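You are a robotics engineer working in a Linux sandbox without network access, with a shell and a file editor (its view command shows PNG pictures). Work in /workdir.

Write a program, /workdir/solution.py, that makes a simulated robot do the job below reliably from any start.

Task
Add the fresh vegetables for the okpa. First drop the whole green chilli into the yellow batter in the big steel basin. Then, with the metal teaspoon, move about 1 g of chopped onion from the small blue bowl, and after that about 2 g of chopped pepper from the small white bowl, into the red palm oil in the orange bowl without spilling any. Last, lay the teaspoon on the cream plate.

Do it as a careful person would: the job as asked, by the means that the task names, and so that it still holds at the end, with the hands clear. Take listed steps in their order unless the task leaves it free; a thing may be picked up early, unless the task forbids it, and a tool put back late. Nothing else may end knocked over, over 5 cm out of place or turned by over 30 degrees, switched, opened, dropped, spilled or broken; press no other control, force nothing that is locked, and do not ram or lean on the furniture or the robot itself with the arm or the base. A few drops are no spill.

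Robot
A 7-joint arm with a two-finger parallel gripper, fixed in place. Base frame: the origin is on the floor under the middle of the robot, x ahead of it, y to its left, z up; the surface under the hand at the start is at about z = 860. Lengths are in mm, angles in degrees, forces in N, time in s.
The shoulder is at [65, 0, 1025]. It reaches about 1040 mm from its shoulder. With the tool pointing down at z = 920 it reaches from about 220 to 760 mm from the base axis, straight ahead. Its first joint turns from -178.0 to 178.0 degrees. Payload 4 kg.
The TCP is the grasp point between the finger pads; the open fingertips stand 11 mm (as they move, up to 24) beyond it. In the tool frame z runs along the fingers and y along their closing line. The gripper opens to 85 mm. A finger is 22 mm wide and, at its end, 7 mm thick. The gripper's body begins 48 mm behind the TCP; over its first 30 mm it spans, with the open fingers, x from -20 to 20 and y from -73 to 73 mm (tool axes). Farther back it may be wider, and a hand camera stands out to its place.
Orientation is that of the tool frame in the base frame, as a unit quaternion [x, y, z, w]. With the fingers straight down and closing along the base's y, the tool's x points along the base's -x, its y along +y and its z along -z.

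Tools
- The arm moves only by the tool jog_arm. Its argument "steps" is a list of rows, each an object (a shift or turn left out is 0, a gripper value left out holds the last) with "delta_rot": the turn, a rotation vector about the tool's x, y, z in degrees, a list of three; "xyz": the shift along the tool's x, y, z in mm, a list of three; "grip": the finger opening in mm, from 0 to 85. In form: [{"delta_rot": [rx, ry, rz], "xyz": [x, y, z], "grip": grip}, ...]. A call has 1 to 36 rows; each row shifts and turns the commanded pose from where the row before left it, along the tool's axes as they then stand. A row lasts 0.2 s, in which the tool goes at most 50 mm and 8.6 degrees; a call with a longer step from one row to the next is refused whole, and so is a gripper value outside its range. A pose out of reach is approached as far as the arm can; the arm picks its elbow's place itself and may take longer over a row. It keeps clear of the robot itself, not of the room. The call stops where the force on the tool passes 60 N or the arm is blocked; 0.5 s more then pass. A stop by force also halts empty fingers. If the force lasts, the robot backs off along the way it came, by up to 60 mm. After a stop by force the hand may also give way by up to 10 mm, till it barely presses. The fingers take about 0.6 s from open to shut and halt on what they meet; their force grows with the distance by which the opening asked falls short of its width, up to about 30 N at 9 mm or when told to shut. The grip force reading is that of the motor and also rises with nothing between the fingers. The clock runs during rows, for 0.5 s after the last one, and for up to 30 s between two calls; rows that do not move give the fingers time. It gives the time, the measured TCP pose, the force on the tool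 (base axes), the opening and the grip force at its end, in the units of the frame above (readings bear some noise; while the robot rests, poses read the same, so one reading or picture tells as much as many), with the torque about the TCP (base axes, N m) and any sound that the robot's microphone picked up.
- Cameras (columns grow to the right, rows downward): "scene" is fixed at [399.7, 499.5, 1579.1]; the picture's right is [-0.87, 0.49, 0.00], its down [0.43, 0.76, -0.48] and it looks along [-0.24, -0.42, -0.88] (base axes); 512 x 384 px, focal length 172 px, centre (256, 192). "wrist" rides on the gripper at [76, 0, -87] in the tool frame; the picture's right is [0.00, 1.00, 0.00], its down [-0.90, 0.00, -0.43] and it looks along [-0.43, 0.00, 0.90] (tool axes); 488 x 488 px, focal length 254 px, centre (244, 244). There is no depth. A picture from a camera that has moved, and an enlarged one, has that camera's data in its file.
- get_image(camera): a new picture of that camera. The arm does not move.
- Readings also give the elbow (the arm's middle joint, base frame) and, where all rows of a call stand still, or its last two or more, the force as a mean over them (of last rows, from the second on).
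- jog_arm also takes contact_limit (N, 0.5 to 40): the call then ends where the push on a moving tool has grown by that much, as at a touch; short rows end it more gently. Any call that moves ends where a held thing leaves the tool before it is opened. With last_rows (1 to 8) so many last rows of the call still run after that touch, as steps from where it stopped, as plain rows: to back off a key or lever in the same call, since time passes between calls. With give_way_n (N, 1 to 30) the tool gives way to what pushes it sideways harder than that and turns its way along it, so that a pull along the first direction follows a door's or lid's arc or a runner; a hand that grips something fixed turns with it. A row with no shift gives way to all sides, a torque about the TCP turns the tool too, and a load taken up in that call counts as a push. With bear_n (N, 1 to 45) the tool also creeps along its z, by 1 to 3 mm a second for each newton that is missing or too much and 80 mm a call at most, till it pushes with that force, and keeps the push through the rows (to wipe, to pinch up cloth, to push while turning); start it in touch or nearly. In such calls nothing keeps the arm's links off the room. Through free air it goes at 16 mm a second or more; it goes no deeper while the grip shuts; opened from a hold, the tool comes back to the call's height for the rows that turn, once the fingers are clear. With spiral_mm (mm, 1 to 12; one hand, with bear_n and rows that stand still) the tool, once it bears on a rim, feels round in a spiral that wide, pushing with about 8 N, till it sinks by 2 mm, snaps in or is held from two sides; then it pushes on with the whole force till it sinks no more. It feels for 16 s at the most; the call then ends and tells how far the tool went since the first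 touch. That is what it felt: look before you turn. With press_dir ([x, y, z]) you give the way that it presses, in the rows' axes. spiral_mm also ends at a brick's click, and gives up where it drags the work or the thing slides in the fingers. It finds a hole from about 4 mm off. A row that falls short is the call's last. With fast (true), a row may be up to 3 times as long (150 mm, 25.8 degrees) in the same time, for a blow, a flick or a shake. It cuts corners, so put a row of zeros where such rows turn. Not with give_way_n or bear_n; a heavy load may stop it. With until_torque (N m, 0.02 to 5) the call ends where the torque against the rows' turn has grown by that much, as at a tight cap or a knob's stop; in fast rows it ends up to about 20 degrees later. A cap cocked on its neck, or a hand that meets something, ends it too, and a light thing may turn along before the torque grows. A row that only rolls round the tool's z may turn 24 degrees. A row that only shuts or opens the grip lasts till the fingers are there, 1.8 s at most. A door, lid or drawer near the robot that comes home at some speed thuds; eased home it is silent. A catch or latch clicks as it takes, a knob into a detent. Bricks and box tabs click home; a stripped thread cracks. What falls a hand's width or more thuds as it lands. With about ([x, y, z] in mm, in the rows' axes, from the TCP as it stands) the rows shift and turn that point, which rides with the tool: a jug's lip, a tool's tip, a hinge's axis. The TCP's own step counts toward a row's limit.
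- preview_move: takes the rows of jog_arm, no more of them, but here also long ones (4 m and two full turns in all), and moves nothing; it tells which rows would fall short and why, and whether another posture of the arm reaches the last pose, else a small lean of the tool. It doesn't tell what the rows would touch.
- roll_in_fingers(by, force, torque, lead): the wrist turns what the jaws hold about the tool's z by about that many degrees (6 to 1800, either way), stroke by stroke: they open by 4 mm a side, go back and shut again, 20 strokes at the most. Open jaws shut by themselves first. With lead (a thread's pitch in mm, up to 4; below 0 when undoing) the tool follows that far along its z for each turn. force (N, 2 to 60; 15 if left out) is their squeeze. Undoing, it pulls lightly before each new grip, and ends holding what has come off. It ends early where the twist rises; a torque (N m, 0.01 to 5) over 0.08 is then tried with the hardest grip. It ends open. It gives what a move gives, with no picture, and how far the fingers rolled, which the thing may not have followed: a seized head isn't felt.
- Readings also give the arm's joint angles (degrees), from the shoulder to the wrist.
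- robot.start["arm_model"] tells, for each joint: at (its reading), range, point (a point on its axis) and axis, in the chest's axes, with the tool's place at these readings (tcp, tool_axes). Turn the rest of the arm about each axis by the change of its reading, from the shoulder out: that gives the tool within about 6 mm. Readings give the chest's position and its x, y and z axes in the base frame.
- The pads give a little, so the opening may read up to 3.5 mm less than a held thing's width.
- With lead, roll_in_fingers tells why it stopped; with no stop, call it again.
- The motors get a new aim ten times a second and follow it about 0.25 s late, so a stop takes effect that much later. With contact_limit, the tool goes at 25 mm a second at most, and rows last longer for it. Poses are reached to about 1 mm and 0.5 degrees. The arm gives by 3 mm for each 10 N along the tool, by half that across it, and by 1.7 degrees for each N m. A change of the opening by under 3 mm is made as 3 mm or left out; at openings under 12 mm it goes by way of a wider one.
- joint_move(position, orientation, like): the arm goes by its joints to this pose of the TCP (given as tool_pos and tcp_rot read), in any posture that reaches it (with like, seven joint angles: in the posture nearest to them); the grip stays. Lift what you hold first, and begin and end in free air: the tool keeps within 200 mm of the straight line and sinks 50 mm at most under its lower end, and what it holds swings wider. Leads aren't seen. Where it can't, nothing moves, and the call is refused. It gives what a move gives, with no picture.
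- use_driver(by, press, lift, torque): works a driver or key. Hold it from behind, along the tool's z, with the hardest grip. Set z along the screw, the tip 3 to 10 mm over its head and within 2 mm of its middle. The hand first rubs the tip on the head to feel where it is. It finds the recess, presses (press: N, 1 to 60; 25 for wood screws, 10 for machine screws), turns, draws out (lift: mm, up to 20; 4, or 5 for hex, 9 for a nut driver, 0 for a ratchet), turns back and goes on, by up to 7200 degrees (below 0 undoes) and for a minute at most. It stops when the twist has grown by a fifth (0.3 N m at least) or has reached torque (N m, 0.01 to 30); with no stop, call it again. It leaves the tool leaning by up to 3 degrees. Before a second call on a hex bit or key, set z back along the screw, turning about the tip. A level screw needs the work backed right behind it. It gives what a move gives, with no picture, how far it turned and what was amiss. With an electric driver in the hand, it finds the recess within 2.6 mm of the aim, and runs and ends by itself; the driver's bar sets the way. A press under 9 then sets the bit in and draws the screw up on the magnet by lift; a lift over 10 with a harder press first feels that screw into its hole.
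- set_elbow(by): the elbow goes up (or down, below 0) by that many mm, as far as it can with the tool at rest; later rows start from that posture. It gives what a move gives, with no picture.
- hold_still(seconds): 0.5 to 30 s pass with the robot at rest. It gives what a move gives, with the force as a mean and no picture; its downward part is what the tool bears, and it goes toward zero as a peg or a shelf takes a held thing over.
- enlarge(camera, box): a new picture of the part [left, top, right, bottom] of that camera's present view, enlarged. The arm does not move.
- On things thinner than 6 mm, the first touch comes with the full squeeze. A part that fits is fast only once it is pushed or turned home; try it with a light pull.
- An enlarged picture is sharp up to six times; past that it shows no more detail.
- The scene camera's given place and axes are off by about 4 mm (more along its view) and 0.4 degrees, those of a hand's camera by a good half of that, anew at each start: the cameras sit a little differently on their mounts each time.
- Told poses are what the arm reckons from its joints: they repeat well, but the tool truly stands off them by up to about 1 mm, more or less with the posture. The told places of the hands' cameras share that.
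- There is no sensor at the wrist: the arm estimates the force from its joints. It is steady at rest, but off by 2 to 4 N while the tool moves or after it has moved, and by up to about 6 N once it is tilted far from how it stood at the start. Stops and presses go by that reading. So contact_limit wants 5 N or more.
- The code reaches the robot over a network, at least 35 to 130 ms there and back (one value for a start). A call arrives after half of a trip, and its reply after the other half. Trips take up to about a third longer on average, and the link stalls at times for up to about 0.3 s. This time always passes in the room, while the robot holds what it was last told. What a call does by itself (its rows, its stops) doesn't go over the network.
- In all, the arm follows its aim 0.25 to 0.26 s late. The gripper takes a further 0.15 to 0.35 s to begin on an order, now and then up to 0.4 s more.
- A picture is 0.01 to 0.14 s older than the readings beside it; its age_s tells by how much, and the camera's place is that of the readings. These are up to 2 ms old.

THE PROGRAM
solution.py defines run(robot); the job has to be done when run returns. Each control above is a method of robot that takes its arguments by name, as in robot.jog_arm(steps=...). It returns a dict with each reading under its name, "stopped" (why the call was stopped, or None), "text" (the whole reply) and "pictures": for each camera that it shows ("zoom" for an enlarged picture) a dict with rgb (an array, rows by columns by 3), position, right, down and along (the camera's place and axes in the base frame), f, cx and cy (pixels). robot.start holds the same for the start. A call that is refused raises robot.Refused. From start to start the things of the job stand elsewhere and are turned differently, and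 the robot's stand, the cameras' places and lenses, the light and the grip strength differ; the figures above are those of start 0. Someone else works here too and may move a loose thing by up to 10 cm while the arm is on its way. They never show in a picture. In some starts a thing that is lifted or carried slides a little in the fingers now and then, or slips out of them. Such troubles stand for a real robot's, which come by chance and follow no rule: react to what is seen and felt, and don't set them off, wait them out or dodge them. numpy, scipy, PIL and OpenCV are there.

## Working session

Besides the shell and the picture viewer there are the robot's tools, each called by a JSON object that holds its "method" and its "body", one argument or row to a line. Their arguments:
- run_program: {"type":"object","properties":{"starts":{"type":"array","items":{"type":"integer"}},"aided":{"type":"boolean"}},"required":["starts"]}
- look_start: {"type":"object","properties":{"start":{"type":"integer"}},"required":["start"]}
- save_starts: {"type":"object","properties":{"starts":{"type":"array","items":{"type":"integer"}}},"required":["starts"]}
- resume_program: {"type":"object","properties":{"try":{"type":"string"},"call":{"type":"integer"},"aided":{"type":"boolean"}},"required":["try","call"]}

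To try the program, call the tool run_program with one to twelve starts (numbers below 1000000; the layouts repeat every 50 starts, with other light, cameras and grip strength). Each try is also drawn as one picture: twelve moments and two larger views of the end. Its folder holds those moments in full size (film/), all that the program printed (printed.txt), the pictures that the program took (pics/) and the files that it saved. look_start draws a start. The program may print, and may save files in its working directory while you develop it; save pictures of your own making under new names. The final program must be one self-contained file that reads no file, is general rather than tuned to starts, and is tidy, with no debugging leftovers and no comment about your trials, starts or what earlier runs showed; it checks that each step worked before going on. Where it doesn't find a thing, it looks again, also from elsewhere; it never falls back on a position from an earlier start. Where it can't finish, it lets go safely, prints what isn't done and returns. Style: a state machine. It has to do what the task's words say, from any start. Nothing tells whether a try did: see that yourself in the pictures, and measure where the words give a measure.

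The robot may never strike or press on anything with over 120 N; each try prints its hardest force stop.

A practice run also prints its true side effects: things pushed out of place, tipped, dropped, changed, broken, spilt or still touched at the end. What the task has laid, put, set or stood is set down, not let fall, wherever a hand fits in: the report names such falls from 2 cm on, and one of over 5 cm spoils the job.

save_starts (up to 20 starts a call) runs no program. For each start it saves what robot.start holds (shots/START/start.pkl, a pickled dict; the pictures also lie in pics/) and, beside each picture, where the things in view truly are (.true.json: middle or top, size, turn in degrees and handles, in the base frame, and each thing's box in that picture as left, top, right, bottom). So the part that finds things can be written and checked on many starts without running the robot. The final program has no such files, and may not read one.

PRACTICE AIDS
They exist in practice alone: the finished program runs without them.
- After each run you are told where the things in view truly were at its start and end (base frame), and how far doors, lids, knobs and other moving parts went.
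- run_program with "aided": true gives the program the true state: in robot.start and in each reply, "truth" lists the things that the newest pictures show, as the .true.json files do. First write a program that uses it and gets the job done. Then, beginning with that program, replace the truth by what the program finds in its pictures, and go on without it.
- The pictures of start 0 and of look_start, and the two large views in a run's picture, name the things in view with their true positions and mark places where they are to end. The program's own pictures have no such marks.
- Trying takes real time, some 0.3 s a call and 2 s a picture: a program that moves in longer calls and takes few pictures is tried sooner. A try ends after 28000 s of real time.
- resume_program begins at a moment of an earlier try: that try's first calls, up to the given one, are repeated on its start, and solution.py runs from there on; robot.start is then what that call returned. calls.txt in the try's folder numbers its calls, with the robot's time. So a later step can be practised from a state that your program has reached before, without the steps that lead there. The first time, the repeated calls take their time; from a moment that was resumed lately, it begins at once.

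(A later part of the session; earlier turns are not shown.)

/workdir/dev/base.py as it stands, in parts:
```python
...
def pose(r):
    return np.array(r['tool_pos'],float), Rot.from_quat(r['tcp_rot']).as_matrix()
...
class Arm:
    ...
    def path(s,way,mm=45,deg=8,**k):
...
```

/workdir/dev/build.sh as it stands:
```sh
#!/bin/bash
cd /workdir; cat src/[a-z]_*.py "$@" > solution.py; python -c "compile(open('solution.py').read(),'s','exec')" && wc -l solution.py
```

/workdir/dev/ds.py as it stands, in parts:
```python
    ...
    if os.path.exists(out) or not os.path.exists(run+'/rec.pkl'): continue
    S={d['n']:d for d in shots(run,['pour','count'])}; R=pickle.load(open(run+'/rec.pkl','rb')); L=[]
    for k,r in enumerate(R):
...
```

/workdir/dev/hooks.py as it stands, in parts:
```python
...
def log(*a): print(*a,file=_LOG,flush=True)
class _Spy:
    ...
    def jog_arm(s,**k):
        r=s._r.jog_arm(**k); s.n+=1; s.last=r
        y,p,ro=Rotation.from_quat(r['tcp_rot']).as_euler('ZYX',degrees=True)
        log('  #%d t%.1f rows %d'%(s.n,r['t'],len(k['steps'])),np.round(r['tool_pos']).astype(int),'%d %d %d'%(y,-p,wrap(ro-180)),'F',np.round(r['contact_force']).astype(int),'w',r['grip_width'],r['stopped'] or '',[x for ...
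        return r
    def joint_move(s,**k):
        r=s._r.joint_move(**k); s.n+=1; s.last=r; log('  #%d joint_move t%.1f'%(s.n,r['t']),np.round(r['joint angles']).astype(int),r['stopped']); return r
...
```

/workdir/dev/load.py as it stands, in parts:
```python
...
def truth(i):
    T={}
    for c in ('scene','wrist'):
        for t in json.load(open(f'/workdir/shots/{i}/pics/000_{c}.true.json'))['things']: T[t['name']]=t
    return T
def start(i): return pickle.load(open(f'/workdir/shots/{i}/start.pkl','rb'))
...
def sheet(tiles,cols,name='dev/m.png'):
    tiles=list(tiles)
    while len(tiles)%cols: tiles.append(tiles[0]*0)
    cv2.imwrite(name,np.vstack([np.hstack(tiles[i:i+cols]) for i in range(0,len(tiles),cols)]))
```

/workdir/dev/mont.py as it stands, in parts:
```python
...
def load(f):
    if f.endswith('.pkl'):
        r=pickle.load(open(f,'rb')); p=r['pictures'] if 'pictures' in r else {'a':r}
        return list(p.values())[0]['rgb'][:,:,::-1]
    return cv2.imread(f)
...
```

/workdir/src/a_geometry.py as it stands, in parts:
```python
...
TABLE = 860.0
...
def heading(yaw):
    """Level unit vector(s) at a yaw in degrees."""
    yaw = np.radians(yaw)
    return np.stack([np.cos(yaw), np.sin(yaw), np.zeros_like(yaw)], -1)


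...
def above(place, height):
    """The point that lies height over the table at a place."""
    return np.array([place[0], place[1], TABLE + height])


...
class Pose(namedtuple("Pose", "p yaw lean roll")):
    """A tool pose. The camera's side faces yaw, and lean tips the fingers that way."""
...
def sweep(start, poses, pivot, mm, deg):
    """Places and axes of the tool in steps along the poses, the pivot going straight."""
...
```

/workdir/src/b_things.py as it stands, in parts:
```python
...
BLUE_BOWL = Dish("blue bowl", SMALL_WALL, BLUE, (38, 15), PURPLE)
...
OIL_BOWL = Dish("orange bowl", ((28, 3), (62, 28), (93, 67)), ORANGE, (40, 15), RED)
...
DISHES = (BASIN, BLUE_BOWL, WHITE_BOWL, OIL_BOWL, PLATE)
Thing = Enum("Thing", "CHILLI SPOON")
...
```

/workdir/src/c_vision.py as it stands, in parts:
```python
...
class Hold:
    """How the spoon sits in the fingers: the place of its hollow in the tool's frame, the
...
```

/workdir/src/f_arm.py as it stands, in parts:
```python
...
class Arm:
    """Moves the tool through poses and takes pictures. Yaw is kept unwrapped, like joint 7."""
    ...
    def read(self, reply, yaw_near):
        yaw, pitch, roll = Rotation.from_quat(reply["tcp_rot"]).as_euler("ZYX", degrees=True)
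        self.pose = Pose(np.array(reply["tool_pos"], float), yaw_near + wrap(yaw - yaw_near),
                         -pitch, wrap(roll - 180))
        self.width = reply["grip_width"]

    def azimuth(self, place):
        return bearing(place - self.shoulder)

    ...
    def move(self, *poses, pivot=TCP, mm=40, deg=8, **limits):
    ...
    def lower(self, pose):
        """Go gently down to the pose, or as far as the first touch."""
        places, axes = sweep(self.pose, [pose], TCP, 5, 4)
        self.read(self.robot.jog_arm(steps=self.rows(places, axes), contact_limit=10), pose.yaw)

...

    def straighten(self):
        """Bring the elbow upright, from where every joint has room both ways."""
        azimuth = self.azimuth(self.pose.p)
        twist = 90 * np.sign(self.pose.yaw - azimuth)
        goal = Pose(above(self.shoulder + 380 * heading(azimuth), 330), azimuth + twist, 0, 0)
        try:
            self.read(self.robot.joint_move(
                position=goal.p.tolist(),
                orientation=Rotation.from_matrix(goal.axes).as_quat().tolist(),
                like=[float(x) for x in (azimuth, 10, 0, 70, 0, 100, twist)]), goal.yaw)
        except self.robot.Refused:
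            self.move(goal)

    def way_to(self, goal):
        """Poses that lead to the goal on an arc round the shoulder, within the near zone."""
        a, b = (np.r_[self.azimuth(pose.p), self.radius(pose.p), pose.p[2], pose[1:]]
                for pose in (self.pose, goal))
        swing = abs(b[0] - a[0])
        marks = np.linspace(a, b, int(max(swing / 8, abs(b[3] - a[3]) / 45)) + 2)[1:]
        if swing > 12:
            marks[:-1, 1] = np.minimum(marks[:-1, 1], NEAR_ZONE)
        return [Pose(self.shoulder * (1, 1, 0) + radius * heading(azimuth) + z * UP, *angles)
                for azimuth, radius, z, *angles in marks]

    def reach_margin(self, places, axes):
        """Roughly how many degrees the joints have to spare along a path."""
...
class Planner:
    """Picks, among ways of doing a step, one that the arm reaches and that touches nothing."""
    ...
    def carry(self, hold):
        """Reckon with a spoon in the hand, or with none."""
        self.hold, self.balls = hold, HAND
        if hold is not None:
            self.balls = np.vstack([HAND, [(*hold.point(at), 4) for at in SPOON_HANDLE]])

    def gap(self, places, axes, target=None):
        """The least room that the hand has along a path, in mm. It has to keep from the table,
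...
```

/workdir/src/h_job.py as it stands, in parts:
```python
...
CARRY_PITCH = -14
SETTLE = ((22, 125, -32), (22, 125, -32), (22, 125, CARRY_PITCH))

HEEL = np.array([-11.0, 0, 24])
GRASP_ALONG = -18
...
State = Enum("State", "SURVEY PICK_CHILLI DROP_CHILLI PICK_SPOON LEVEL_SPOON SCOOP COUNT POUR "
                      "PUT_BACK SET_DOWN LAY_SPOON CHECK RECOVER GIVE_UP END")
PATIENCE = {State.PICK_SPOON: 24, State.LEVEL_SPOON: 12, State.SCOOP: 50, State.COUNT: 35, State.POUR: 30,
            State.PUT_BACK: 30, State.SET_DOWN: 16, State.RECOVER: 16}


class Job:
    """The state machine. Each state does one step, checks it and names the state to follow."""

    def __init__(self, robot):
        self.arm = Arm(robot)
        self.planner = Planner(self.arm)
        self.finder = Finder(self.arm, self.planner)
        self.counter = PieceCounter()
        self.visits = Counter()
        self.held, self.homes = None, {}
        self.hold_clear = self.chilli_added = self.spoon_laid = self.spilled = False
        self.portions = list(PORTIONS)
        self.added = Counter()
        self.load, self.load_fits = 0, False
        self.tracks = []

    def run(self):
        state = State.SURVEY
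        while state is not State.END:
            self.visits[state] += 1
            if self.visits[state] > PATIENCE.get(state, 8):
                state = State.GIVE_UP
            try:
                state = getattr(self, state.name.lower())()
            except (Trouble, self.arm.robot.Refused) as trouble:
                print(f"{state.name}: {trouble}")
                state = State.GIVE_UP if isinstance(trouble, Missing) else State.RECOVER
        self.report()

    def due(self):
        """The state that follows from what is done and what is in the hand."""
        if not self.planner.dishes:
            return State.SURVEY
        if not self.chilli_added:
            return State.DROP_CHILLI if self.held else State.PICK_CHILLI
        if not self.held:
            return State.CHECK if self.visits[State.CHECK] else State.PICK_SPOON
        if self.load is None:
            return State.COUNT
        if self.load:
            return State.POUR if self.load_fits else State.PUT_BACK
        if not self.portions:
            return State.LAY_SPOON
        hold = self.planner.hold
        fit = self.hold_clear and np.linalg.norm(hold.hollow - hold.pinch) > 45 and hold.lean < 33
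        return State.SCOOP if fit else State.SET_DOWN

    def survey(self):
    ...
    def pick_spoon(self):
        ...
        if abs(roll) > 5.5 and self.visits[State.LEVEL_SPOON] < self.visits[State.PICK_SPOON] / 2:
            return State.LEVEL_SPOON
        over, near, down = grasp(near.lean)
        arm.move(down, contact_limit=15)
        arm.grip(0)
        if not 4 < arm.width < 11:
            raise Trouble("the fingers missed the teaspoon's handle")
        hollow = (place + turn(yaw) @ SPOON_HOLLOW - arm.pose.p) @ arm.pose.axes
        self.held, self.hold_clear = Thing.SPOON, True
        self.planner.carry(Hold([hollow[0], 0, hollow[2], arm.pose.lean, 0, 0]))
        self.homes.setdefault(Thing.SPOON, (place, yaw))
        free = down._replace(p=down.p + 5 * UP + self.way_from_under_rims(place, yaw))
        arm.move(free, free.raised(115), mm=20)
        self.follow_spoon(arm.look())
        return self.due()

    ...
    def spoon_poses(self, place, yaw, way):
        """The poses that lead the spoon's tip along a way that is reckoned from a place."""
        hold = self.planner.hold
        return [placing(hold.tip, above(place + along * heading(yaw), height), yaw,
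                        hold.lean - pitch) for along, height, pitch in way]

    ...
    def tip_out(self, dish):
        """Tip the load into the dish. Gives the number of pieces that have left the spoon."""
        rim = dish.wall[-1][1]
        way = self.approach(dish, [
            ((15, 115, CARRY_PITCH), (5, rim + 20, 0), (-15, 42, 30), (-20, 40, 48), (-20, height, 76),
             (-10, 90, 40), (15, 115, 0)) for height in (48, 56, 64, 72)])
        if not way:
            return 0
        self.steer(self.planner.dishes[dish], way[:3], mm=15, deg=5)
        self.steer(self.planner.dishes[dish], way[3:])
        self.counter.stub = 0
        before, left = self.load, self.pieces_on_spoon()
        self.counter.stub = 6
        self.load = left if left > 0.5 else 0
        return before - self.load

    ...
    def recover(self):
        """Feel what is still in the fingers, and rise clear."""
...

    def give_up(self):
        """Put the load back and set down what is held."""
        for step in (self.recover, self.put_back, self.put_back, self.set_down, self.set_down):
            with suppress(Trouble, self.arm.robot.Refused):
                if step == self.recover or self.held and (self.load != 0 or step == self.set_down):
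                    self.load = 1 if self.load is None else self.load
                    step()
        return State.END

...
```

```bash
cd /workdir; cat > dev/q2.py <<'E'
exec(open('/workdir/dev/load.py').read())
def setup(i):
    s=start(i); T=truth(i); a=Arm.__new__(Arm); a.shoulder=np.array(s["arm_model"]["point"][0])*(1,1,0)+s["chest position"]
    P=Planner(a)
    for d in DISHES: P.dishes[d]=above(T[d.name]['centre'],0)
    j=Job.__new__(Job); j.arm=a; j.planner=P; return j
def feas(j,dish,way):
    a,P=j.arm,j.planner; place=P.dishes[dish]; n=0
    for yaw in a.azimuth(place)+np.arange(-160,161,10):
        poses=j.spoon_poses(place,yaw,way); w=sweep(poses[0],poses,P.hold.tip,8,4)
        n+=min(a.reach_margin(*w),P.gap(*w,place))>0
    return n
def hold(lean,L=55): 
    a=np.radians(lean); return Hold([L*np.cos(a),0,18+L*np.sin(a),lean,0,0])
if __name__=='__main__':
  J=[setup(i) for i in range(0,35,2)]
  for lean,L in ((12,55),(30,55),(46,55),(-7,55),(-22,55),(12,35),(-7,35)):
    for j in J: j.planner.carry(hold(lean,L))
    out=[]
    for dish in (OIL_BOWL,BLUE_BOWL):
      rim=dish.wall[-1][1]
      for pitch in (76,62,50):
        r=[max(feas(j,dish,((15,115,CARRY_PITCH),(5,rim+20,0),(-15,42,30),(-20,40,48),(-20,h,pitch),(-10,90,40),(15,115,0))) for h in (48,72)) for j in J]
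        out.append('%d:%2d/%2d'%(pitch,sum(x==0 for x in r),np.median(r)))
    print(lean,L,out,flush=True)
E
python dev/q2.py
```

```text
12 55 ['76: 0/12', '62: 0/14', '50: 0/18', '76: 0/14', '62: 0/18', '50: 0/22']
30 55 ['76: 0/10', '62: 0/16', '50: 0/21', '76: 0/13', '62: 0/17', '50: 0/21']
46 55 ['76: 0/14', '62: 0/18', '50: 0/18', '76: 0/12', '62: 0/16', '50: 0/16']
-7 55 ['76:18/ 0', '62: 0/18', '50: 0/22', '76: 0/16', '62: 0/18', '50: 0/22']
-22 55 ['76:18/ 0', '62:18/ 0', '50:18/ 0', '76:18/ 0', '62:18/ 0', '50:18/ 0']
12 35 ['76: 0/12', '62: 0/16', '50: 0/20', '76: 0/14', '62: 0/19', '50: 0/23']
-7 35 ['76:18/ 0', '62:18/ 0', '50:18/ 0', '76:18/ 0', '62: 0/18', '50: 0/20']
```

```bash
cd /workdir; cat > dev/q3.py <<'E'
exec(open('/workdir/dev/q2.py').read().split("if __name__")[0])
J=[setup(i) for i in range(0,35,3)]
for lean,L in ((-7,55),(-15,55),(-22,55),(-7,35),(-22,35)):
    for j in J: j.planner.carry(hold(lean,L))
    for dish in (OIL_BOWL,BLUE_BOWL):
      out=[]
      rim=dish.wall[-1][1]
      for h,pitch in ((48,62),(64,62),(80,76),(80,62),(80,50),(100,76),(100,62),(100,50),(125,62)):
        r=[feas(j,dish,((15,115,CARRY_PITCH),(5,rim+20,0),(-15,h-6,30),(-20,h-8,48),(-20,h,pitch),(-10,h+42,40),(15,115,0))) for j in J]
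        out.append('%d,%d:%2d/%2d'%(h,pitch,sum(x==0 for x in r),np.median(r)))
      print(lean,L,dish.name[:4],' '.join(out),flush=True)
E
python dev/q3.py
```

```text
-7 55 oran 48,62:12/ 0 64,62: 0/19 80,76:12/ 0 80,62: 0/19 80,50: 0/21 100,76: 0/16 100,62: 0/18 100,50: 0/20 125,62: 0/18
-7 55 blue 48,62: 0/17 64,62: 0/18 80,76: 0/15 80,62: 0/18 80,50: 0/22 100,76: 0/15 100,62: 0/18 100,50: 0/22 125,62: 0/18
-15 55 oran 48,62:12/ 0 64,62:12/ 0 80,76:12/ 0 80,62: 0/18 80,50: 0/20 100,76: 0/16 100,62: 0/18 100,50: 0/20 125,62: 0/18
-15 55 blue 48,62:12/ 0 64,62: 0/18 80,76: 0/15 80,62: 0/18 80,50: 0/19 100,76: 0/16 100,62: 0/17 100,50: 0/19 125,62: 0/17
-22 55 oran 48,62:12/ 0 64,62:12/ 0 80,76:12/ 0 80,62: 0/18 80,50: 0/19 100,76: 0/16 100,62: 0/18 100,50: 0/18 125,62: 0/16
-22 55 blue 48,62:12/ 0 64,62:12/ 0 80,76:12/ 0 80,62: 0/16 80,50: 0/18 100,76: 0/14 100,62: 0/16 100,50: 0/18 125,62: 0/16
-7 35 oran 48,62:12/ 0 64,62:12/ 0 80,76:12/ 0 80,62: 0/19 80,50: 0/20 100,76:12/ 0 100,62: 0/18 100,50: 0/20 125,62: 0/18
-7 35 blue 48,62:12/ 0 64,62: 0/17 80,76: 0/12 80,62: 0/17 80,50: 0/21 100,76: 0/15 100,62: 0/18 100,50: 0/22 125,62: 0/18
-22 35 oran 48,62:12/ 0 64,62:12/ 0 80,76:12/ 0 80,62:12/ 0 80,50:12/ 0 100,76:12/ 0 100,62:12/ 0 100,50: 0/18 125,62: 0/16
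-22 35 blue 48,62:12/ 0 64,62:12/ 0 80,76:12/ 0 80,62:12/ 0 80,50: 0/18 100,76:12/ 0 100,62: 0/16 100,50: 0/18 125,62: 0/16
```

```bash
cd /workdir; python - <<'E'
import re
p='src/f_arm.py'; s=open(p).read()
s=s.replace('''        self.width = reply["grip_width"]
''','''        self.width = reply["grip_width"]
        self.wound = abs(reply["joint angles"][2]) > 50
''')
a=s.index('    def straighten(self):'); b=s.index('    def way_to(self, goal):')
s=s[:a]+'''    def straighten(self):
        """Bring the elbow upright, from where every joint has room both ways."""
        azimuth = self.azimuth(self.pose.p)
        twist = np.clip(self.pose.yaw - azimuth, -90, 90)
        place = above(self.shoulder + 400 * heading(azimuth), max(self.pose.p[2] - TABLE, 220))
        goal = Pose(place, azimuth + twist, 10, 0)
        with suppress(Trouble):
            self.move(goal, mm=30)
        with suppress(self.robot.Refused):
            self.read(self.robot.joint_move(
                position=place.tolist(),
                orientation=Rotation.from_matrix(goal.axes).as_quat().tolist(),
                like=[float(x) for x in (azimuth, 10, 0, 90, 0, 70, twist)]), goal.yaw)

'''+s[b:]
open(p,'w').write(s)

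p='src/h_job.py'; s=open(p).read()
s=s.replace('''SETTLE = ((22, 125, -32), (22, 125, -32), (22, 125, CARRY_PITCH))
''','''SETTLE = ((22, 125, -32), (22, 125, -32), (22, 125, CARRY_PITCH))
TIPPINGS = ((48, 76), (56, 76), (64, 76), (72, 76), (80, 62), (100, 62), (100, 50))
''')
s=s.replace('''            try:
                state = getattr(self, state.name.lower())()
            except (Trouble, self.arm.robot.Refused) as trouble:
                print(f"{state.name}: {trouble}")
                state = State.GIVE_UP if isinstance(trouble, Missing) else State.RECOVER
''','''            try:
                if self.arm.wound and state in FROM_AFAR:
                    self.arm.straighten()
                state = getattr(self, state.name.lower())()
            except (Trouble, self.arm.robot.Refused) as trouble:
                print(f"{state.name}: {trouble}")
                state = REMEDIES.get(type(trouble), State.RECOVER)
''')
s=s.replace('LAY_SPOON CHECK RECOVER GIVE_UP END")','LAY_SPOON CHECK RECOVER MAKE_ROOM GIVE_UP END")')
s=s.replace('''State.RECOVER: 16}
''','''State.RECOVER: 16}
REMEDIES = {NoWay: State.MAKE_ROOM, Missing: State.GIVE_UP}
FROM_AFAR = (State.PICK_CHILLI, State.DROP_CHILLI, State.PICK_SPOON, State.SCOOP, State.SET_DOWN,
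             State.LAY_SPOON)
''')
s=s.replace('''        if not self.portions:
            return State.LAY_SPOON
        hold = self.planner.hold
        fit = self.hold_clear and np.linalg.norm(hold.hollow - hold.pinch) > 45 and hold.lean < 33
        return State.SCOOP if fit else State.SET_DOWN
''','''        if self.hampered:
            return State.SET_DOWN
        if not self.portions:
            return State.LAY_SPOON
        hold = self.planner.hold
        fit = np.linalg.norm(hold.hollow - hold.pinch) > 45 and -9 < hold.lean < 33
        return State.SCOOP if fit and self.hold_clear else State.SET_DOWN
''')
s=s.replace('''self.spoon_laid = self.spilled = False''','''self.spoon_laid = self.spilled = False
        self.hampered, self.yaw = False, 0''')
s=s.replace('''        self.held, self.hold_clear = Thing.SPOON, True
''','''        self.held, self.hold_clear, self.hampered = Thing.SPOON, True, False
''')
s=s.replace('''            ((15, 115, CARRY_PITCH), (5, rim + 20, 0), (-15, 42, 30), (-20, 40, 48), (-20, height, 76),
             (-10, 90, 40), (15, 115, 0)) for height in (48, 56, 64, 72)])
''','''            ((15, 115, CARRY_PITCH), (5, rim + 20, 0), (-15, low + 2, 30), (-20, low, 48),
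             (-20, height, pitch), (-10, low + 50, 40), (15, 115, 0))
            for height, pitch in TIPPINGS for low in [40 if pitch > 70 else height - 8]])
''')
s=s.replace('''    def give_up(self):''','''    def make_room(self):
        """The arm has no way to go on: give up the load, or else the posture and the hold."""
        if self.load and self.load_fits:
            self.load_fits = False
        else:
            self.hampered = not self.arm.wound
            self.arm.straighten()
        return self.recover()

    def give_up(self):''')
open(p,'w').write(s)

p='dev/hooks.py'; s=open(p).read()
s=s.replace("'w',r['grip_width'],","'w',r['grip_width'],'j',np.round(r['joint angles']).astype(int)[[0,1,2,6]],")
open(p,'w').write(s)
E
sed -i "s/shots(run,\['pour','count'\])/shots(run)/" dev/ds.py; python dev/ds.py runs/029_start8 runs/029_start9; ls data; tail -2 data/pre.log
```

```text
027_start1.pkl
027_start2.pkl
027_start3.pkl
029_start10.pkl
029_start11.pkl
029_start12.pkl
029_start6.pkl
029_start7.pkl
029_start8.pkl
029_start9.pkl
e1
e2
pre.log
pre.net
syn1.npy
syn1.pkl
syn2.npy
syn2.pkl
t10.pkl
44999 2345s [0.792 0.37 ]
47499 2505s [0.788 0.367]
```

```bash
cd /workdir; cat > dev/l1.py <<'E'
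exec(open('/workdir/dev/load.py').read())
L=pickle.load(open('data/%s.pkl'%sys.argv[1],'rb')); T=[]
for r in L[int(sys.argv[2]):int(sys.argv[3])]:
    v=np.hstack([x['img'] for x in r['views'][:3]]); v=cv2.resize(v,(int(v.shape[1]*330/272),330),interpolation=cv2.INTER_CUBIC)
    T.append(np.hstack([v,cv2.resize(r['A'],(300,330)),cv2.resize(r['B'],(300,330))])[...,::-1])
sheet(T,1)
E
python dev/l1.py 029_start7 4 8
```

```text
(no output)
```

View /workdir/dev/m.png

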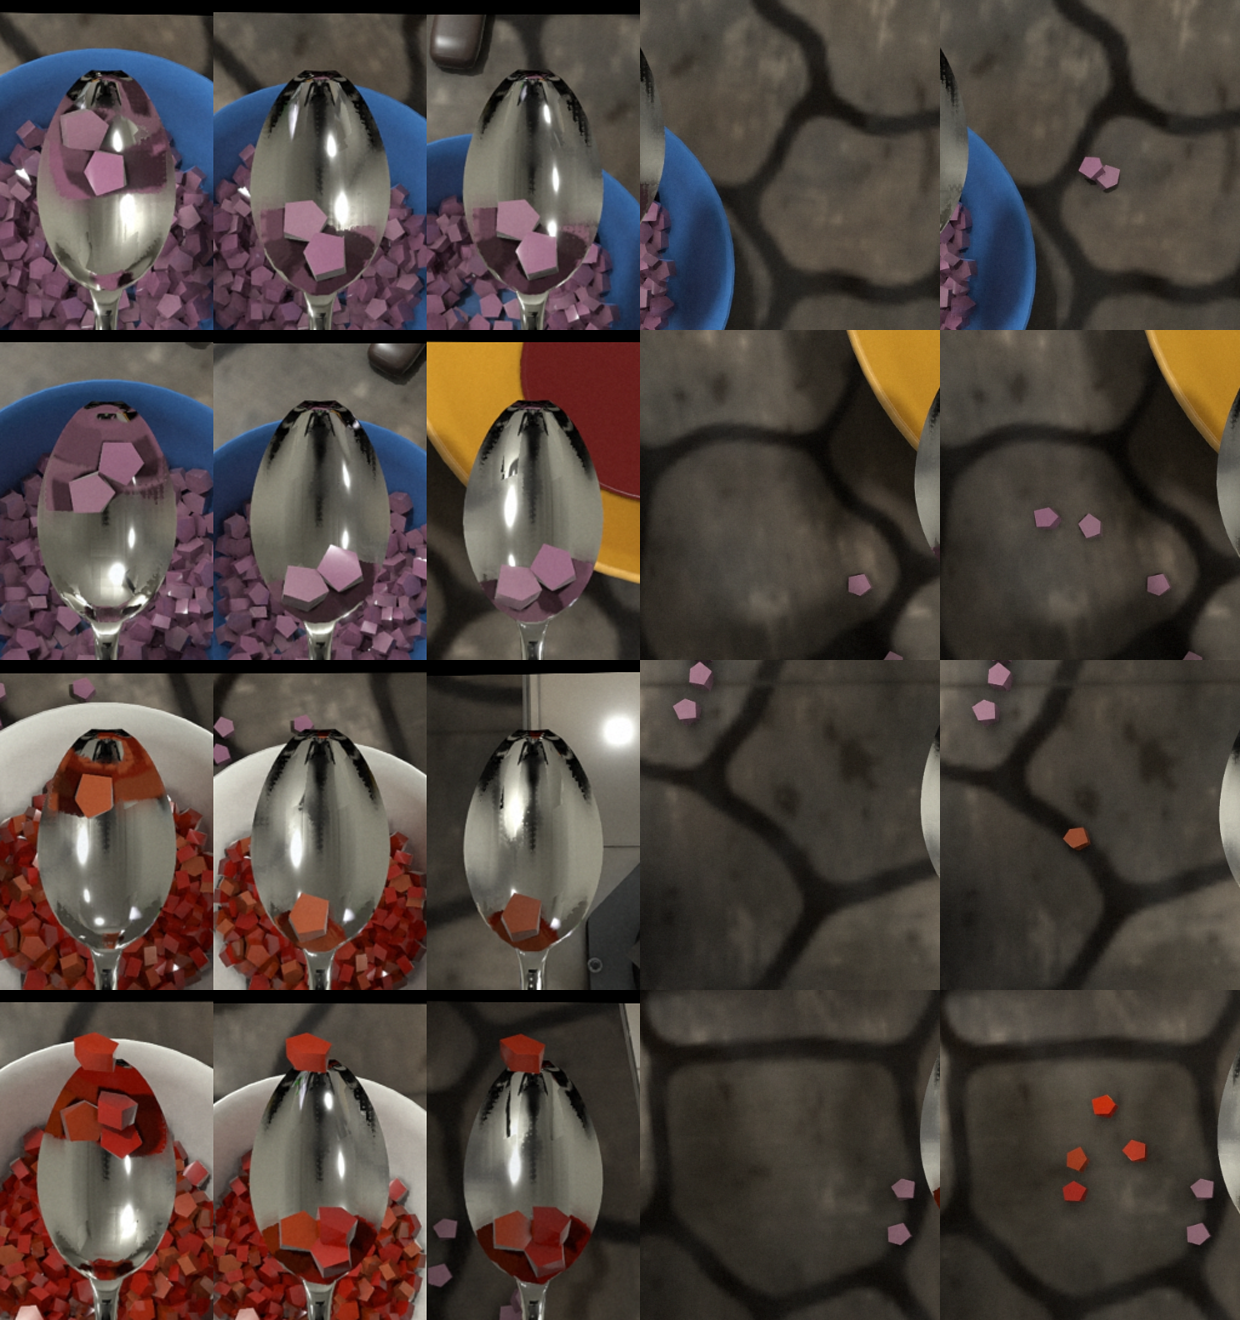

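```bash
cd /workdir; cat > dev/label.py <<'E'
exec(open('/workdir/dev/load.py').read())
import os
def loads():
    out=[]
    for f in sorted(glob.glob('/workdir/data/0*_start*.pkl')):
        for r in pickle.load(open(f,'rb')): r['id']='%s.%d'%(f.split('/')[-1][:-4].replace('_start','s')[1:],r['k']); out.append(r)
    return out
def chroma(im,src):
    x=np.log(cv2.GaussianBlur(im.astype(np.float32),(0,0),.8)+10); r,g,b=cv2.split(x)
    return (r-g)+.8*(b-g) if src=='onion' else (r-g)+.25*(b-g)
def blobs(r):
    A,B=r['A'],r['B']; a,b=chroma(A,r['src']),chroma(B,r['src']); bg=cv2.medianBlur(np.clip(a*100+100,0,255).astype(np.uint8),61).astype(np.float32)/100-1
    th=.27 if r['src']=='onion' else .42
    ma,mb=(a-bg>th),(b-bg>th)
    new=(b-cv2.dilate(a,np.ones((3,3)))>th)
    new=cv2.morphologyEx(new.astype(np.uint8),cv2.MORPH_OPEN,np.ones((6,6)))
    gone=cv2.morphologyEx((a-cv2.dilate(b,np.ones((3,3)))>th).astype(np.uint8),cv2.MORPH_OPEN,np.ones((6,6)))
    n,lab,st,c=cv2.connectedComponentsWithStats(new)
    return [(st[i,4]/9,c[i],st[i,:4]) for i in range(1,n)],gone.sum()/9
UNIT={'onion':52,'pepper':46}
def auto(r):
    B,gone=blobs(r); u=UNIT[r['src']]; k=[a/u for a,_,_ in B if a>8]; n=sum(max(round(x),x>.4) for x in k)
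    edge=any(min(s[0],s[1],360-s[0]-s[2],396-s[1]-s[3])<3 for a,_,s in B if a>8)
    sure=all(.62<x<1.32 or 1.72<x<2.25 for x in k) and gone<12 and not edge
    return int(n),sure,B
MAN=json.load(open('/workdir/data/man.json')) if os.path.exists('/workdir/data/man.json') else {}
def label(r): 
    if r['id'] in MAN: return MAN[r['id']]
    n,s,_=auto(r); return n if s else None
if __name__=='__main__':
    L=loads()
    for src in UNIT:
        ar=np.array([b[0] for r in L if r['src']==src for b in blobs(r)[0]]); print(src,np.histogram(ar,np.arange(0,170,8))[0])
    print(len(L),sum(auto(r)[1] for r in L))
E
python dev/label.py; tail -1 data/pre.log; dev/build.sh dev/hooks.py dev/trace.py dev/collect.py
```

```text
onion [ 1  4  3  2  0  2 13 36 34 17  2  0  0  1  0  5  2  2  0  1  0]
pepper [ 5  1  4  1  2  6  5 28 44  8  1  0  0  0  3  7  4  3  1  0  0]
97 12
47499 2505s [0.788 0.367]
1327 solution.py
```

{"method": "run_program", "body": {
  "starts": [14,15,16,17,18,19,20,21],
  "aided": true
}}

```text
start 14: the program ran to its end; ended at 705 s after 457 calls; force stops 0; side effects: spilled 8 ml or g; spilled 8 ml, and the words allow no drop; something was spilt; picture: runs/032_start14/film.png
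truly, at the start (base frame, mm): chilli pepper middle [384.0, 555.0, 866.0], turned -9.0 degrees; steel basin middle [594.0, 699.0, 910.0], turned 141.0 degrees; teaspoon middle [205.0, 321.0, 867.0], turned 164.0 degrees; blue bowl middle [227.0, 576.0, 884.0], turned 129.0 degrees; orange bowl middle [523.0, 255.0, 893.0], turned -45.0 degrees; white bowl middle [347.0, 369.0, 884.0], turned 33.0 degrees; cream plate middle [564.0, -56.0, 879.0], turned 45.0 degrees; wooden stirring stick middle [-36.0, 643.0, 866.0], turned -45.0 degrees
truly, at the end (base frame, mm): steel basin middle [594.0, 699.0, 910.0], turned 141.0 degrees; teaspoon middle [562.0, -56.0, 876.0], turned -25.0 degrees; blue bowl middle [227.0, 576.0, 884.0], turned 129.0 degrees; orange bowl middle [523.0, 255.0, 893.0], turned -45.0 degrees; white bowl middle [346.0, 369.0, 884.0], turned 33.0 degrees; cream plate middle [564.0, -57.0, 879.0], turned 44.0 degrees; pink spoon middle [789.0, -194.0, 867.0], turned -45.0 degrees; kettle lid middle [819.0, 238.0, 1004.0], turned 116.0 degrees
truly, parts that move: top counter drawer slides from 0 (shut) to 475 (open) mm: 0 at the start, 0 to 0 on the way, 0 at the end; second counter drawer slides from 0 (shut) to 475 (open) mm: 0 at the start, 0 to 0 on the way, 0 at the end; blender speed dial turns from 0 (shut) to 80 (open) degrees: 0 at the start, 0 to 0 on the way, 0 at the end
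PICK_SPOON: the teaspoon is no longer under the fingers
14 True

start 15: the program ran to its end; ended at 804 s after 554 calls; force stops 0; side effects: spilled 6 ml or g; spilled 6 ml, and the words allow no drop; something was spilt; picture: runs/032_start15/film.png
truly, at the start (base frame, mm): chilli pepper middle [492.0, 428.0, 866.0], turned -59.0 degrees; steel basin middle [617.0, 646.0, 910.0], turned 44.0 degrees; teaspoon middle [237.0, 268.0, 867.0], turned -168.0 degrees; blue bowl middle [215.0, 564.0, 884.0], turned 70.0 degrees; orange bowl middle [559.0, 219.0, 893.0], turned -45.0 degrees; white bowl middle [359.0, 392.0, 884.0], turned -172.0 degrees; cream plate middle [643.0, -10.0, 879.0], turned -128.0 degrees
truly, at the end (base frame, mm): steel basin middle [617.0, 646.0, 910.0], turned 44.0 degrees; teaspoon middle [237.0, 268.0, 867.0], turned -169.0 degrees; blue bowl middle [215.0, 564.0, 884.0], turned 70.0 degrees; orange bowl middle [559.0, 219.0, 893.0], turned -45.0 degrees; white bowl middle [359.0, 392.0, 884.0], turned -174.0 degrees; cream plate middle [643.0, -10.0, 879.0], turned -128.0 degrees
truly, parts that move: top counter drawer slides from 0 (shut) to 475 (open) mm: 0 at the start, 0 to 0 on the way, 0 at the end; second counter drawer slides from 0 (shut) to 475 (open) mm: 0 at the start, 0 to 0 on the way, 0 at the end
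POUR: no clear way was found
10 False

start 16: the program ran to its end; ended at 736 s after 516 calls; force stops 0; side effects: chilli broken; spilled 6 ml or g; spilled 6 ml, and the words allow no drop; something was spilt; picture: runs/032_start16/film.png
truly, at the start (base frame, mm): chilli pepper middle [293.0, 641.0, 866.0], turned -39.0 degrees; steel basin middle [647.0, 668.0, 910.0], turned 150.0 degrees; teaspoon middle [372.0, 143.0, 867.0], turned -48.0 degrees; blue bowl middle [234.0, 359.0, 884.0], turned 79.0 degrees; orange bowl middle [594.0, 255.0, 893.0], turned -45.0 degrees; white bowl middle [411.0, 468.0, 884.0], turned -35.0 degrees; cream plate middle [682.0, -32.0, 879.0], turned 18.0 degrees
truly, at the end (base frame, mm): steel basin middle [647.0, 668.0, 910.0], turned 150.0 degrees; teaspoon middle [371.0, 143.0, 867.0], turned -48.0 degrees; blue bowl middle [232.0, 360.0, 884.0], turned 80.0 degrees; orange bowl middle [594.0, 255.0, 893.0], turned -45.0 degrees; white bowl middle [412.0, 468.0, 884.0], turned -36.0 degrees; cream plate middle [683.0, -34.0, 879.0], turned 17.0 degrees
POUR: no clear way was found
9 False

start 17: the program ran to its end; ended at 296 s after 210 calls; force stops 0; side effects: teaspoon on the floor; teaspoon was dropped, not set down; teaspoon was let fall 87 cm into its place; picture: runs/032_start17/film.png
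truly, at the start (base frame, mm): chilli pepper middle [533.0, -212.0, 866.0], turned -69.0 degrees; steel basin middle [707.0, -607.0, 910.0], turned -129.0 degrees; teaspoon middle [90.0, -433.0, 867.0], turned 121.0 degrees; blue bowl middle [260.0, -223.0, 884.0], turned 123.0 degrees; orange bowl middle [219.0, -559.0, 893.0], turned -135.0 degrees; white bowl middle [344.0, -396.0, 884.0], turned -136.0 degrees; cream plate middle [14.0, -622.0, 879.0], turned -135.0 degrees; wooden stirring stick middle [608.0, 0.0, 866.0], turned -135.0 degrees
truly, at the end (base frame, mm): steel basin middle [707.0, -607.0, 910.0], turned -129.0 degrees; blue bowl middle [260.0, -223.0, 884.0], turned 123.0 degrees; orange bowl middle [219.0, -559.0, 893.0], turned -135.0 degrees; white bowl middle [344.0, -396.0, 884.0], turned -136.0 degrees; cream plate middle [14.0, -622.0, 879.0], turned -135.0 degrees; wooden stirring stick middle [608.0, 0.0, 866.0], turned -135.0 degrees; okpa tin middle [799.0, -63.0, 891.0], turned -135.0 degrees; small green bowl middle [750.0, -311.0, 878.0], turned -135.0 degrees
truly, parts that move: second counter drawer slides from 0 (shut) to 475 (open) mm: 0 at the start, 0 to 0 on the way, 0 at the end
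PICK_SPOON: stopped in row 5: the held thing left the tool; the commanded pose is now the measured one
PICK_SPOON: stopped in row 5: the held thing left the tool; the commanded pose is now the measured one
LEVEL_SPOON: no clear way was found
LEVEL_SPOON: no clear way was found
POUR: the teaspoon has left the fingers
PICK_SPOON: the teaspoon was not found
0 False

start 18: the program ran to its end; ended at 803 s after 536 calls; force stops 0; side effects: spilled 6 ml or g; spilled 6 ml, and the words allow no drop; something was spilt; picture: runs/032_start18/film.png
truly, at the start (base frame, mm): chilli pepper middle [175.0, 712.0, 866.0], turned 30.0 degrees; steel basin middle [576.0, 673.0, 910.0], turned -82.0 degrees; teaspoon middle [389.0, 96.0, 867.0], turned 45.0 degrees; blue bowl middle [183.0, 346.0, 884.0], turned -39.0 degrees; orange bowl middle [523.0, 255.0, 893.0], turned -45.0 degrees; white bowl middle [267.0, 213.0, 884.0], turned 45.0 degrees; cream plate middle [590.0, -41.0, 879.0], turned 89.0 degrees; wooden stirring stick middle [-35.0, 643.0, 866.0], turned -45.0 degrees
truly, at the end (base frame, mm): steel basin middle [576.0, 673.0, 910.0], turned -82.0 degrees; teaspoon middle [383.0, 181.0, 867.0], turned 58.0 degrees; blue bowl middle [183.0, 346.0, 884.0], turned -39.0 degrees; orange bowl middle [523.0, 255.0, 893.0], turned -45.0 degrees; white bowl middle [267.0, 213.0, 884.0], turned 45.0 degrees; cream plate middle [590.0, -41.0, 879.0], turned 89.0 degrees; aluminium kettle middle [801.0, 275.0, 986.0], turned 116.0 degrees; kettle lid middle [819.0, 238.0, 1004.0], turned 116.0 degrees
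truly, parts that move: top counter drawer slides from 0 (shut) to 475 (open) mm: 0 at the start, 0 to 0 on the way, 0 at the end; left counter cupboard door turns from 0 (shut) to 108 (open) degrees: 0 at the start, 0 to 0 on the way, 0 at the end; second counter drawer slides from 0 (shut) to 475 (open) mm: 0 at the start, 0 to 0 on the way, 0 at the end
PICK_SPOON: the teaspoon is no longer under the fingers
POUR: no clear way was found
PUT_BACK: the arm fell short of its aim
PUT_BACK: the arm fell short of its aim
PUT_BACK: the arm fell short of its aim
PUT_BACK: the arm fell short of its aim
PUT_BACK: the arm fell short of its aim
PUT_BACK: the arm fell short of its aim
PUT_BACK: the arm fell short of its aim
PUT_BACK: the arm fell short of its aim
PUT_BACK: the arm fell short of its aim
PUT_BACK: the arm fell short of its aim
PUT_BACK: the arm fell short of its aim
PUT_BACK: the arm fell short of its aim
PUT_BACK: the arm fell short of its aim
PUT_BACK: the arm fell short of its aim
PUT_BACK: the arm fell short of its aim
PUT_BACK: the arm fell short of its aim
12 False

start 19: the program ran to its end; ended at 700 s after 472 calls; force stops 0; side effects: spilled 9 ml or g; spilled 9 ml, and the words allow no drop; something was spilt; picture: runs/032_start19/film.png
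truly, at the start (base frame, mm): chilli pepper middle [430.0, 533.0, 866.0], turned -62.0 degrees; steel basin middle [645.0, 630.0, 910.0], turned 125.0 degrees; teaspoon middle [266.0, 285.0, 867.0], turned -49.0 degrees; blue bowl middle [239.0, 564.0, 884.0], turned -108.0 degrees; orange bowl middle [559.0, 219.0, 893.0], turned -45.0 degrees; white bowl middle [378.0, 305.0, 884.0], turned 46.0 degrees; cream plate middle [648.0, -42.0, 879.0], turned 113.0 degrees
truly, at the end (base frame, mm): steel basin middle [645.0, 630.0, 910.0], turned 125.0 degrees; teaspoon middle [650.0, -53.0, 876.0], turned -48.0 degrees; blue bowl middle [239.0, 564.0, 884.0], turned -108.0 degrees; orange bowl middle [559.0, 219.0, 893.0], turned -45.0 degrees; white bowl middle [381.0, 304.0, 884.0], turned 47.0 degrees; cream plate middle [652.0, -54.0, 879.0], turned 108.0 degrees; kettle lid middle [854.0, 203.0, 1004.0], turned 116.0 degrees; aluminium kettle middle [836.0, 239.0, 986.0], turned 116.0 degrees; pink spoon middle [824.0, -230.0, 867.0], turned -45.0 degrees
truly, parts that move: top counter drawer slides from 0 (shut) to 475 (open) mm: 0 at the start, 0 to 0 on the way, 0 at the end; second counter drawer slides from 0 (shut) to 475 (open) mm: 0 at the start, 0 to 0 on the way, 0 at the end; left counter cupboard door turns from 0 (shut) to 108 (open) degrees: 0 at the start, 0 to 0 on the way, 0 at the end
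POUR: stopped in row 6: the held thing left the tool; the commanded pose is now the measured one
14 True

start 20: the program ran to its end; ended at 847 s after 564 calls; force stops 0; side effects: spilled 7 ml or g; spilled 7 ml, and the words allow no drop; something was spilt; picture: runs/032_start20/film.png
truly, at the start (base frame, mm): chilli pepper middle [232.0, 645.0, 866.0], turned -37.0 degrees; steel basin middle [621.0, 646.0, 910.0], turned 17.0 degrees; teaspoon middle [291.0, 280.0, 867.0], turned -129.0 degrees; blue bowl middle [312.0, 497.0, 884.0], turned -1.0 degrees; orange bowl middle [559.0, 219.0, 893.0], turned -45.0 degrees; white bowl middle [431.0, 361.0, 884.0], turned -45.0 degrees; cream plate middle [663.0, -7.0, 879.0], turned 44.0 degrees
truly, at the end (base frame, mm): steel basin middle [621.0, 646.0, 910.0], turned 17.0 degrees; teaspoon middle [662.0, -10.0, 878.0], turned -60.0 degrees; blue bowl middle [312.0, 497.0, 884.0], turned -1.0 degrees; orange bowl middle [559.0, 219.0, 893.0], turned -45.0 degrees; white bowl middle [431.0, 361.0, 884.0], turned -45.0 degrees; cream plate middle [662.0, -8.0, 879.0], turned 43.0 degrees; kettle lid middle [854.0, 203.0, 1004.0], turned 116.0 degrees; aluminium kettle middle [836.0, 239.0, 986.0], turned 116.0 degrees; pink spoon middle [824.0, -230.0, 867.0], turned -45.0 degrees
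truly, parts that move: top counter drawer slides from 0 (shut) to 475 (open) mm: 0 at the start, 0 to 0 on the way, 0 at the end; blender speed dial turns from 0 (shut) to 80 (open) degrees: 0 at the start, 0 to 0 on the way, 0 at the end; blender rotor turns from 0 (shut) to 360 (open) degrees: 0 at the start, 0 to 0 on the way, 0 at the end
SCOOP: stopped in row 10: the held thing left the tool; the commanded pose is now the measured one
LEVEL_SPOON: no clear way was found
LEVEL_SPOON: no clear way was found
PICK_SPOON: stopped in row 6: the held thing left the tool; the commanded pose is now the measured one
RECOVER: the arm fell short of its aim
LEVEL_SPOON: no clear way was found
14 True

start 21: the program ran to its end; ended at 841 s after 556 calls; force stops 0; side effects: spilled 8 ml or g; spilled 8 ml, and the words allow no drop; something was spilt; picture: runs/032_start21/film.png
truly, at the start (base frame, mm): steel basin middle [836.0, -56.0, 910.0], turned -91.0 degrees; teaspoon middle [353.0, 42.0, 867.0], turned 82.0 degrees; blue bowl middle [486.0, 268.0, 884.0], turned 2.0 degrees; orange bowl middle [500.0, -240.0, 893.0], turned -90.0 degrees; white bowl middle [486.0, -50.0, 884.0], turned 98.0 degrees; cream plate middle [331.0, -488.0, 879.0], turned 81.0 degrees
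truly, at the end (base frame, mm): steel basin middle [836.0, -56.0, 910.0], turned -91.0 degrees; teaspoon middle [354.0, 41.0, 867.0], turned 82.0 degrees; blue bowl middle [487.0, 268.0, 884.0], turned 2.0 degrees; orange bowl middle [500.0, -240.0, 893.0], turned -90.0 degrees; white bowl middle [487.0, -49.0, 884.0], turned 98.0 degrees; cream plate middle [331.0, -489.0, 879.0], turned 81.0 degrees; top counter drawer middle [476.0, 333.0, 728.0], slid to 0.0 (shut 0.0, open 475.0); wooden stirring stick middle [380.0, 430.0, 866.0], turned -90.0 degrees
truly, parts that move: top counter drawer slides from 0 (shut) to 475 (open) mm: 0 at the start, 0 to 0 on the way, 0 at the end; second counter drawer slides from 0 (shut) to 475 (open) mm: 0 at the start, 0 to 0 on the way, 0 at the end
POUR: no clear way was found
11 False
```

```bash
cd /workdir; python dev/ds.py runs/032_* & for s in 17 19 20; do echo "=== $s"; grep -n -E "left the|RECOVER" runs/032_start$s/log.txt | head -8 | cut -c1-110; done; echo; awk '/fit_hold/||/^[A-Z]/||/w 0.0/||/w 6/' runs/032_start17/log.txt | tail -75 | head -48 | cut -c1-120; wait
```

```text
=== 17
85:  #52 t76.2 rows 7 [  97 -443  959] 121 11 0 F [-1 -1  0] w 0.0 j [ -48   41   62 -128] stopped in row 5: t
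86:RECOVER load 0 {}
118:  #83 t111.2 rows 7 [  96 -449  954] 119 12 0 F [0 0 1] w 0.0 j [ -75   32   12 -154] stopped in row 5: th
119:RECOVER load 0 {}
136:RECOVER load 0 {}
151:RECOVER load 0 {}
195:RECOVER load 0 {}
340:RECOVER load 0 {}
=== 19
381:  #277 t413.6 rows 23 [472  57 963] 119 34 0 F [-2  2  2] w 0.0 j [-12  34   0 139] stopped in row 6: the 
382:RECOVER load 0 {}
=== 20
89:  #55 t81.3 rows 10 [376 473 992] 165 11 0 F [ 0  0 -1] w 0.0 j [ 41  44 -23 107] stopped in row 10: the he
90:RECOVER load 0 {}
132:RECOVER load 0 {}
147:RECOVER load 0 {}
160:  #105 t145.5 rows 7 [430 519 979] -132 5 0 F [ 0  0 -1] w 0.0 j [ 51  58 -15 169] stopped in row 6: the h
161:RECOVER load 0 {}
165:RECOVER load 0 {}
318:RECOVER load 0 {}

SURVEY load 0 {}
PICK_CHILLI load 0 {}
DROP_CHILLI load 0 {}
  #41 t60.5 rows 2 [ 696 -597 1016] -73 34 19 F [ 0 -1  0] w 0.0 j [-42  59  12 -18]  
PICK_SPOON load 0 {}
  #51 t74.9 rows 2 [  96 -444  887] 120 11 0 F [0 0 1] w 6.9 j [ -49   46   59 -127]  
  #52 t76.2 rows 7 [  97 -443  959] 121 11 0 F [-1 -1  0] w 0.0 j [ -48   41   62 -128] stopped in row 5: the held thing
RECOVER load 0 {}
PICK_SPOON load 0 {}
LEVEL_SPOON load 0 {}
  #69 t96.1 rows 2 [  98 -450  976] 120 12 0 F [ 0 -1  0] w 0.0 j [ -75   31   12 -153]  
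  #70 t97.4 rows 4 [ 120 -485  899] 120 6 0 F [0 0 2] w 0.0 j [ -75   36   11 -154]  
  #71 t98.5 rows 3 [ 119 -487  887] 120 6 0 F [0 1 6] w 0.0 j [ -75   37   11 -153]  
  #72 t100.3 rows 6 [ 119 -486  987] 120 5 0 F [-1  0  1] w 0.0 j [ -75   31   11 -153]  
PICK_SPOON load 0 {}
  #82 t109.7 rows 2 [  98 -450  886] 119 11 0 F [1 0 2] w 6.9 j [ -75   36   12 -154]  
  #83 t111.2 rows 7 [  96 -449  954] 119 12 0 F [0 0 1] w 0.0 j [ -75   32   12 -154] stopped in row 5: the held thing l
RECOVER load 0 {}
PICK_SPOON load 0 {}
LEVEL_SPOON load 0 {}
MAKE_ROOM load 0 {}
RECOVER load 0 {}
PICK_SPOON load 0 {}
LEVEL_SPOON load 0 {}
MAKE_ROOM load 0 {}
RECOVER load 0 {}
PICK_SPOON load 0 {}
    fit_hold #123 [55  1 29 13 -1 -4] q0.65 depth 17 | err [ 0  0 -1] pitch 1/8
SCOOP load 0 {}
  #125 t158.8 rows 14 [ 328 -198  987] -158 12 0 F [-2 -1  1] w 6.9 j [ -38   14  -12 -138]  
  #126 t159.9 rows 3 [ 328 -200  953] -158 12 0 F [-2 -1  2] w 6.9 j [ -37   16  -12 -140]  
    fit_hold #127 [53  2 32 13 -2 -7] q0.60 depth 20 | err [-1  0  2] pitch 1/11
    fit_hold #127 [53  2 32 13 -2 -7] q0.60 depth 20 | err [-1  0  2] pitch 1/11
  #128 t163.8 rows 9 [ 305 -209  964] -158 -43 0 F [1 0 1] w 6.9 j [-97  14 -20 -48]  
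  #129 t170.4 rows 30 [ 317 -204  963] -158 25 0 F [-3  0 -1] w 6.9 j [ -36   22  -19 -150]  
COUNT load None {}
    fit_hold #130 [ 54   2  32  14  -3 -11] q0.63 depth 19 | err [ 1 -1  2] pitch -12/19
  #132 t173.3 rows 10 [ 321 -204  984] -158 28 0 F [-2  0  0] w 6.9 j [ -35   23  -19 -150]  
    fit_hold #133 [54  3 32 14 -3 -9] q0.58 depth 19 | err [1 0 2] pitch -14/20
    fit_hold #133 [54  3 32 14 -3 -9] q0.58 depth 19 | err [1 0 2] pitch -14/20
  #136 t176.8 rows 5 [ 208 -172  970] -147 27 0 F [-1  0 -1] w 6.9 j [ -37    7  -20 -142]  
    fit_hold #137 [54  3 32 14 -3 -4] q0.61 depth 20 | err [0 0 2] pitch -14/20
RECOVER load 0 {}
PICK_SPOON load 0 {}
GIVE_UP load 0 {}
RECOVER load 0 {}
```

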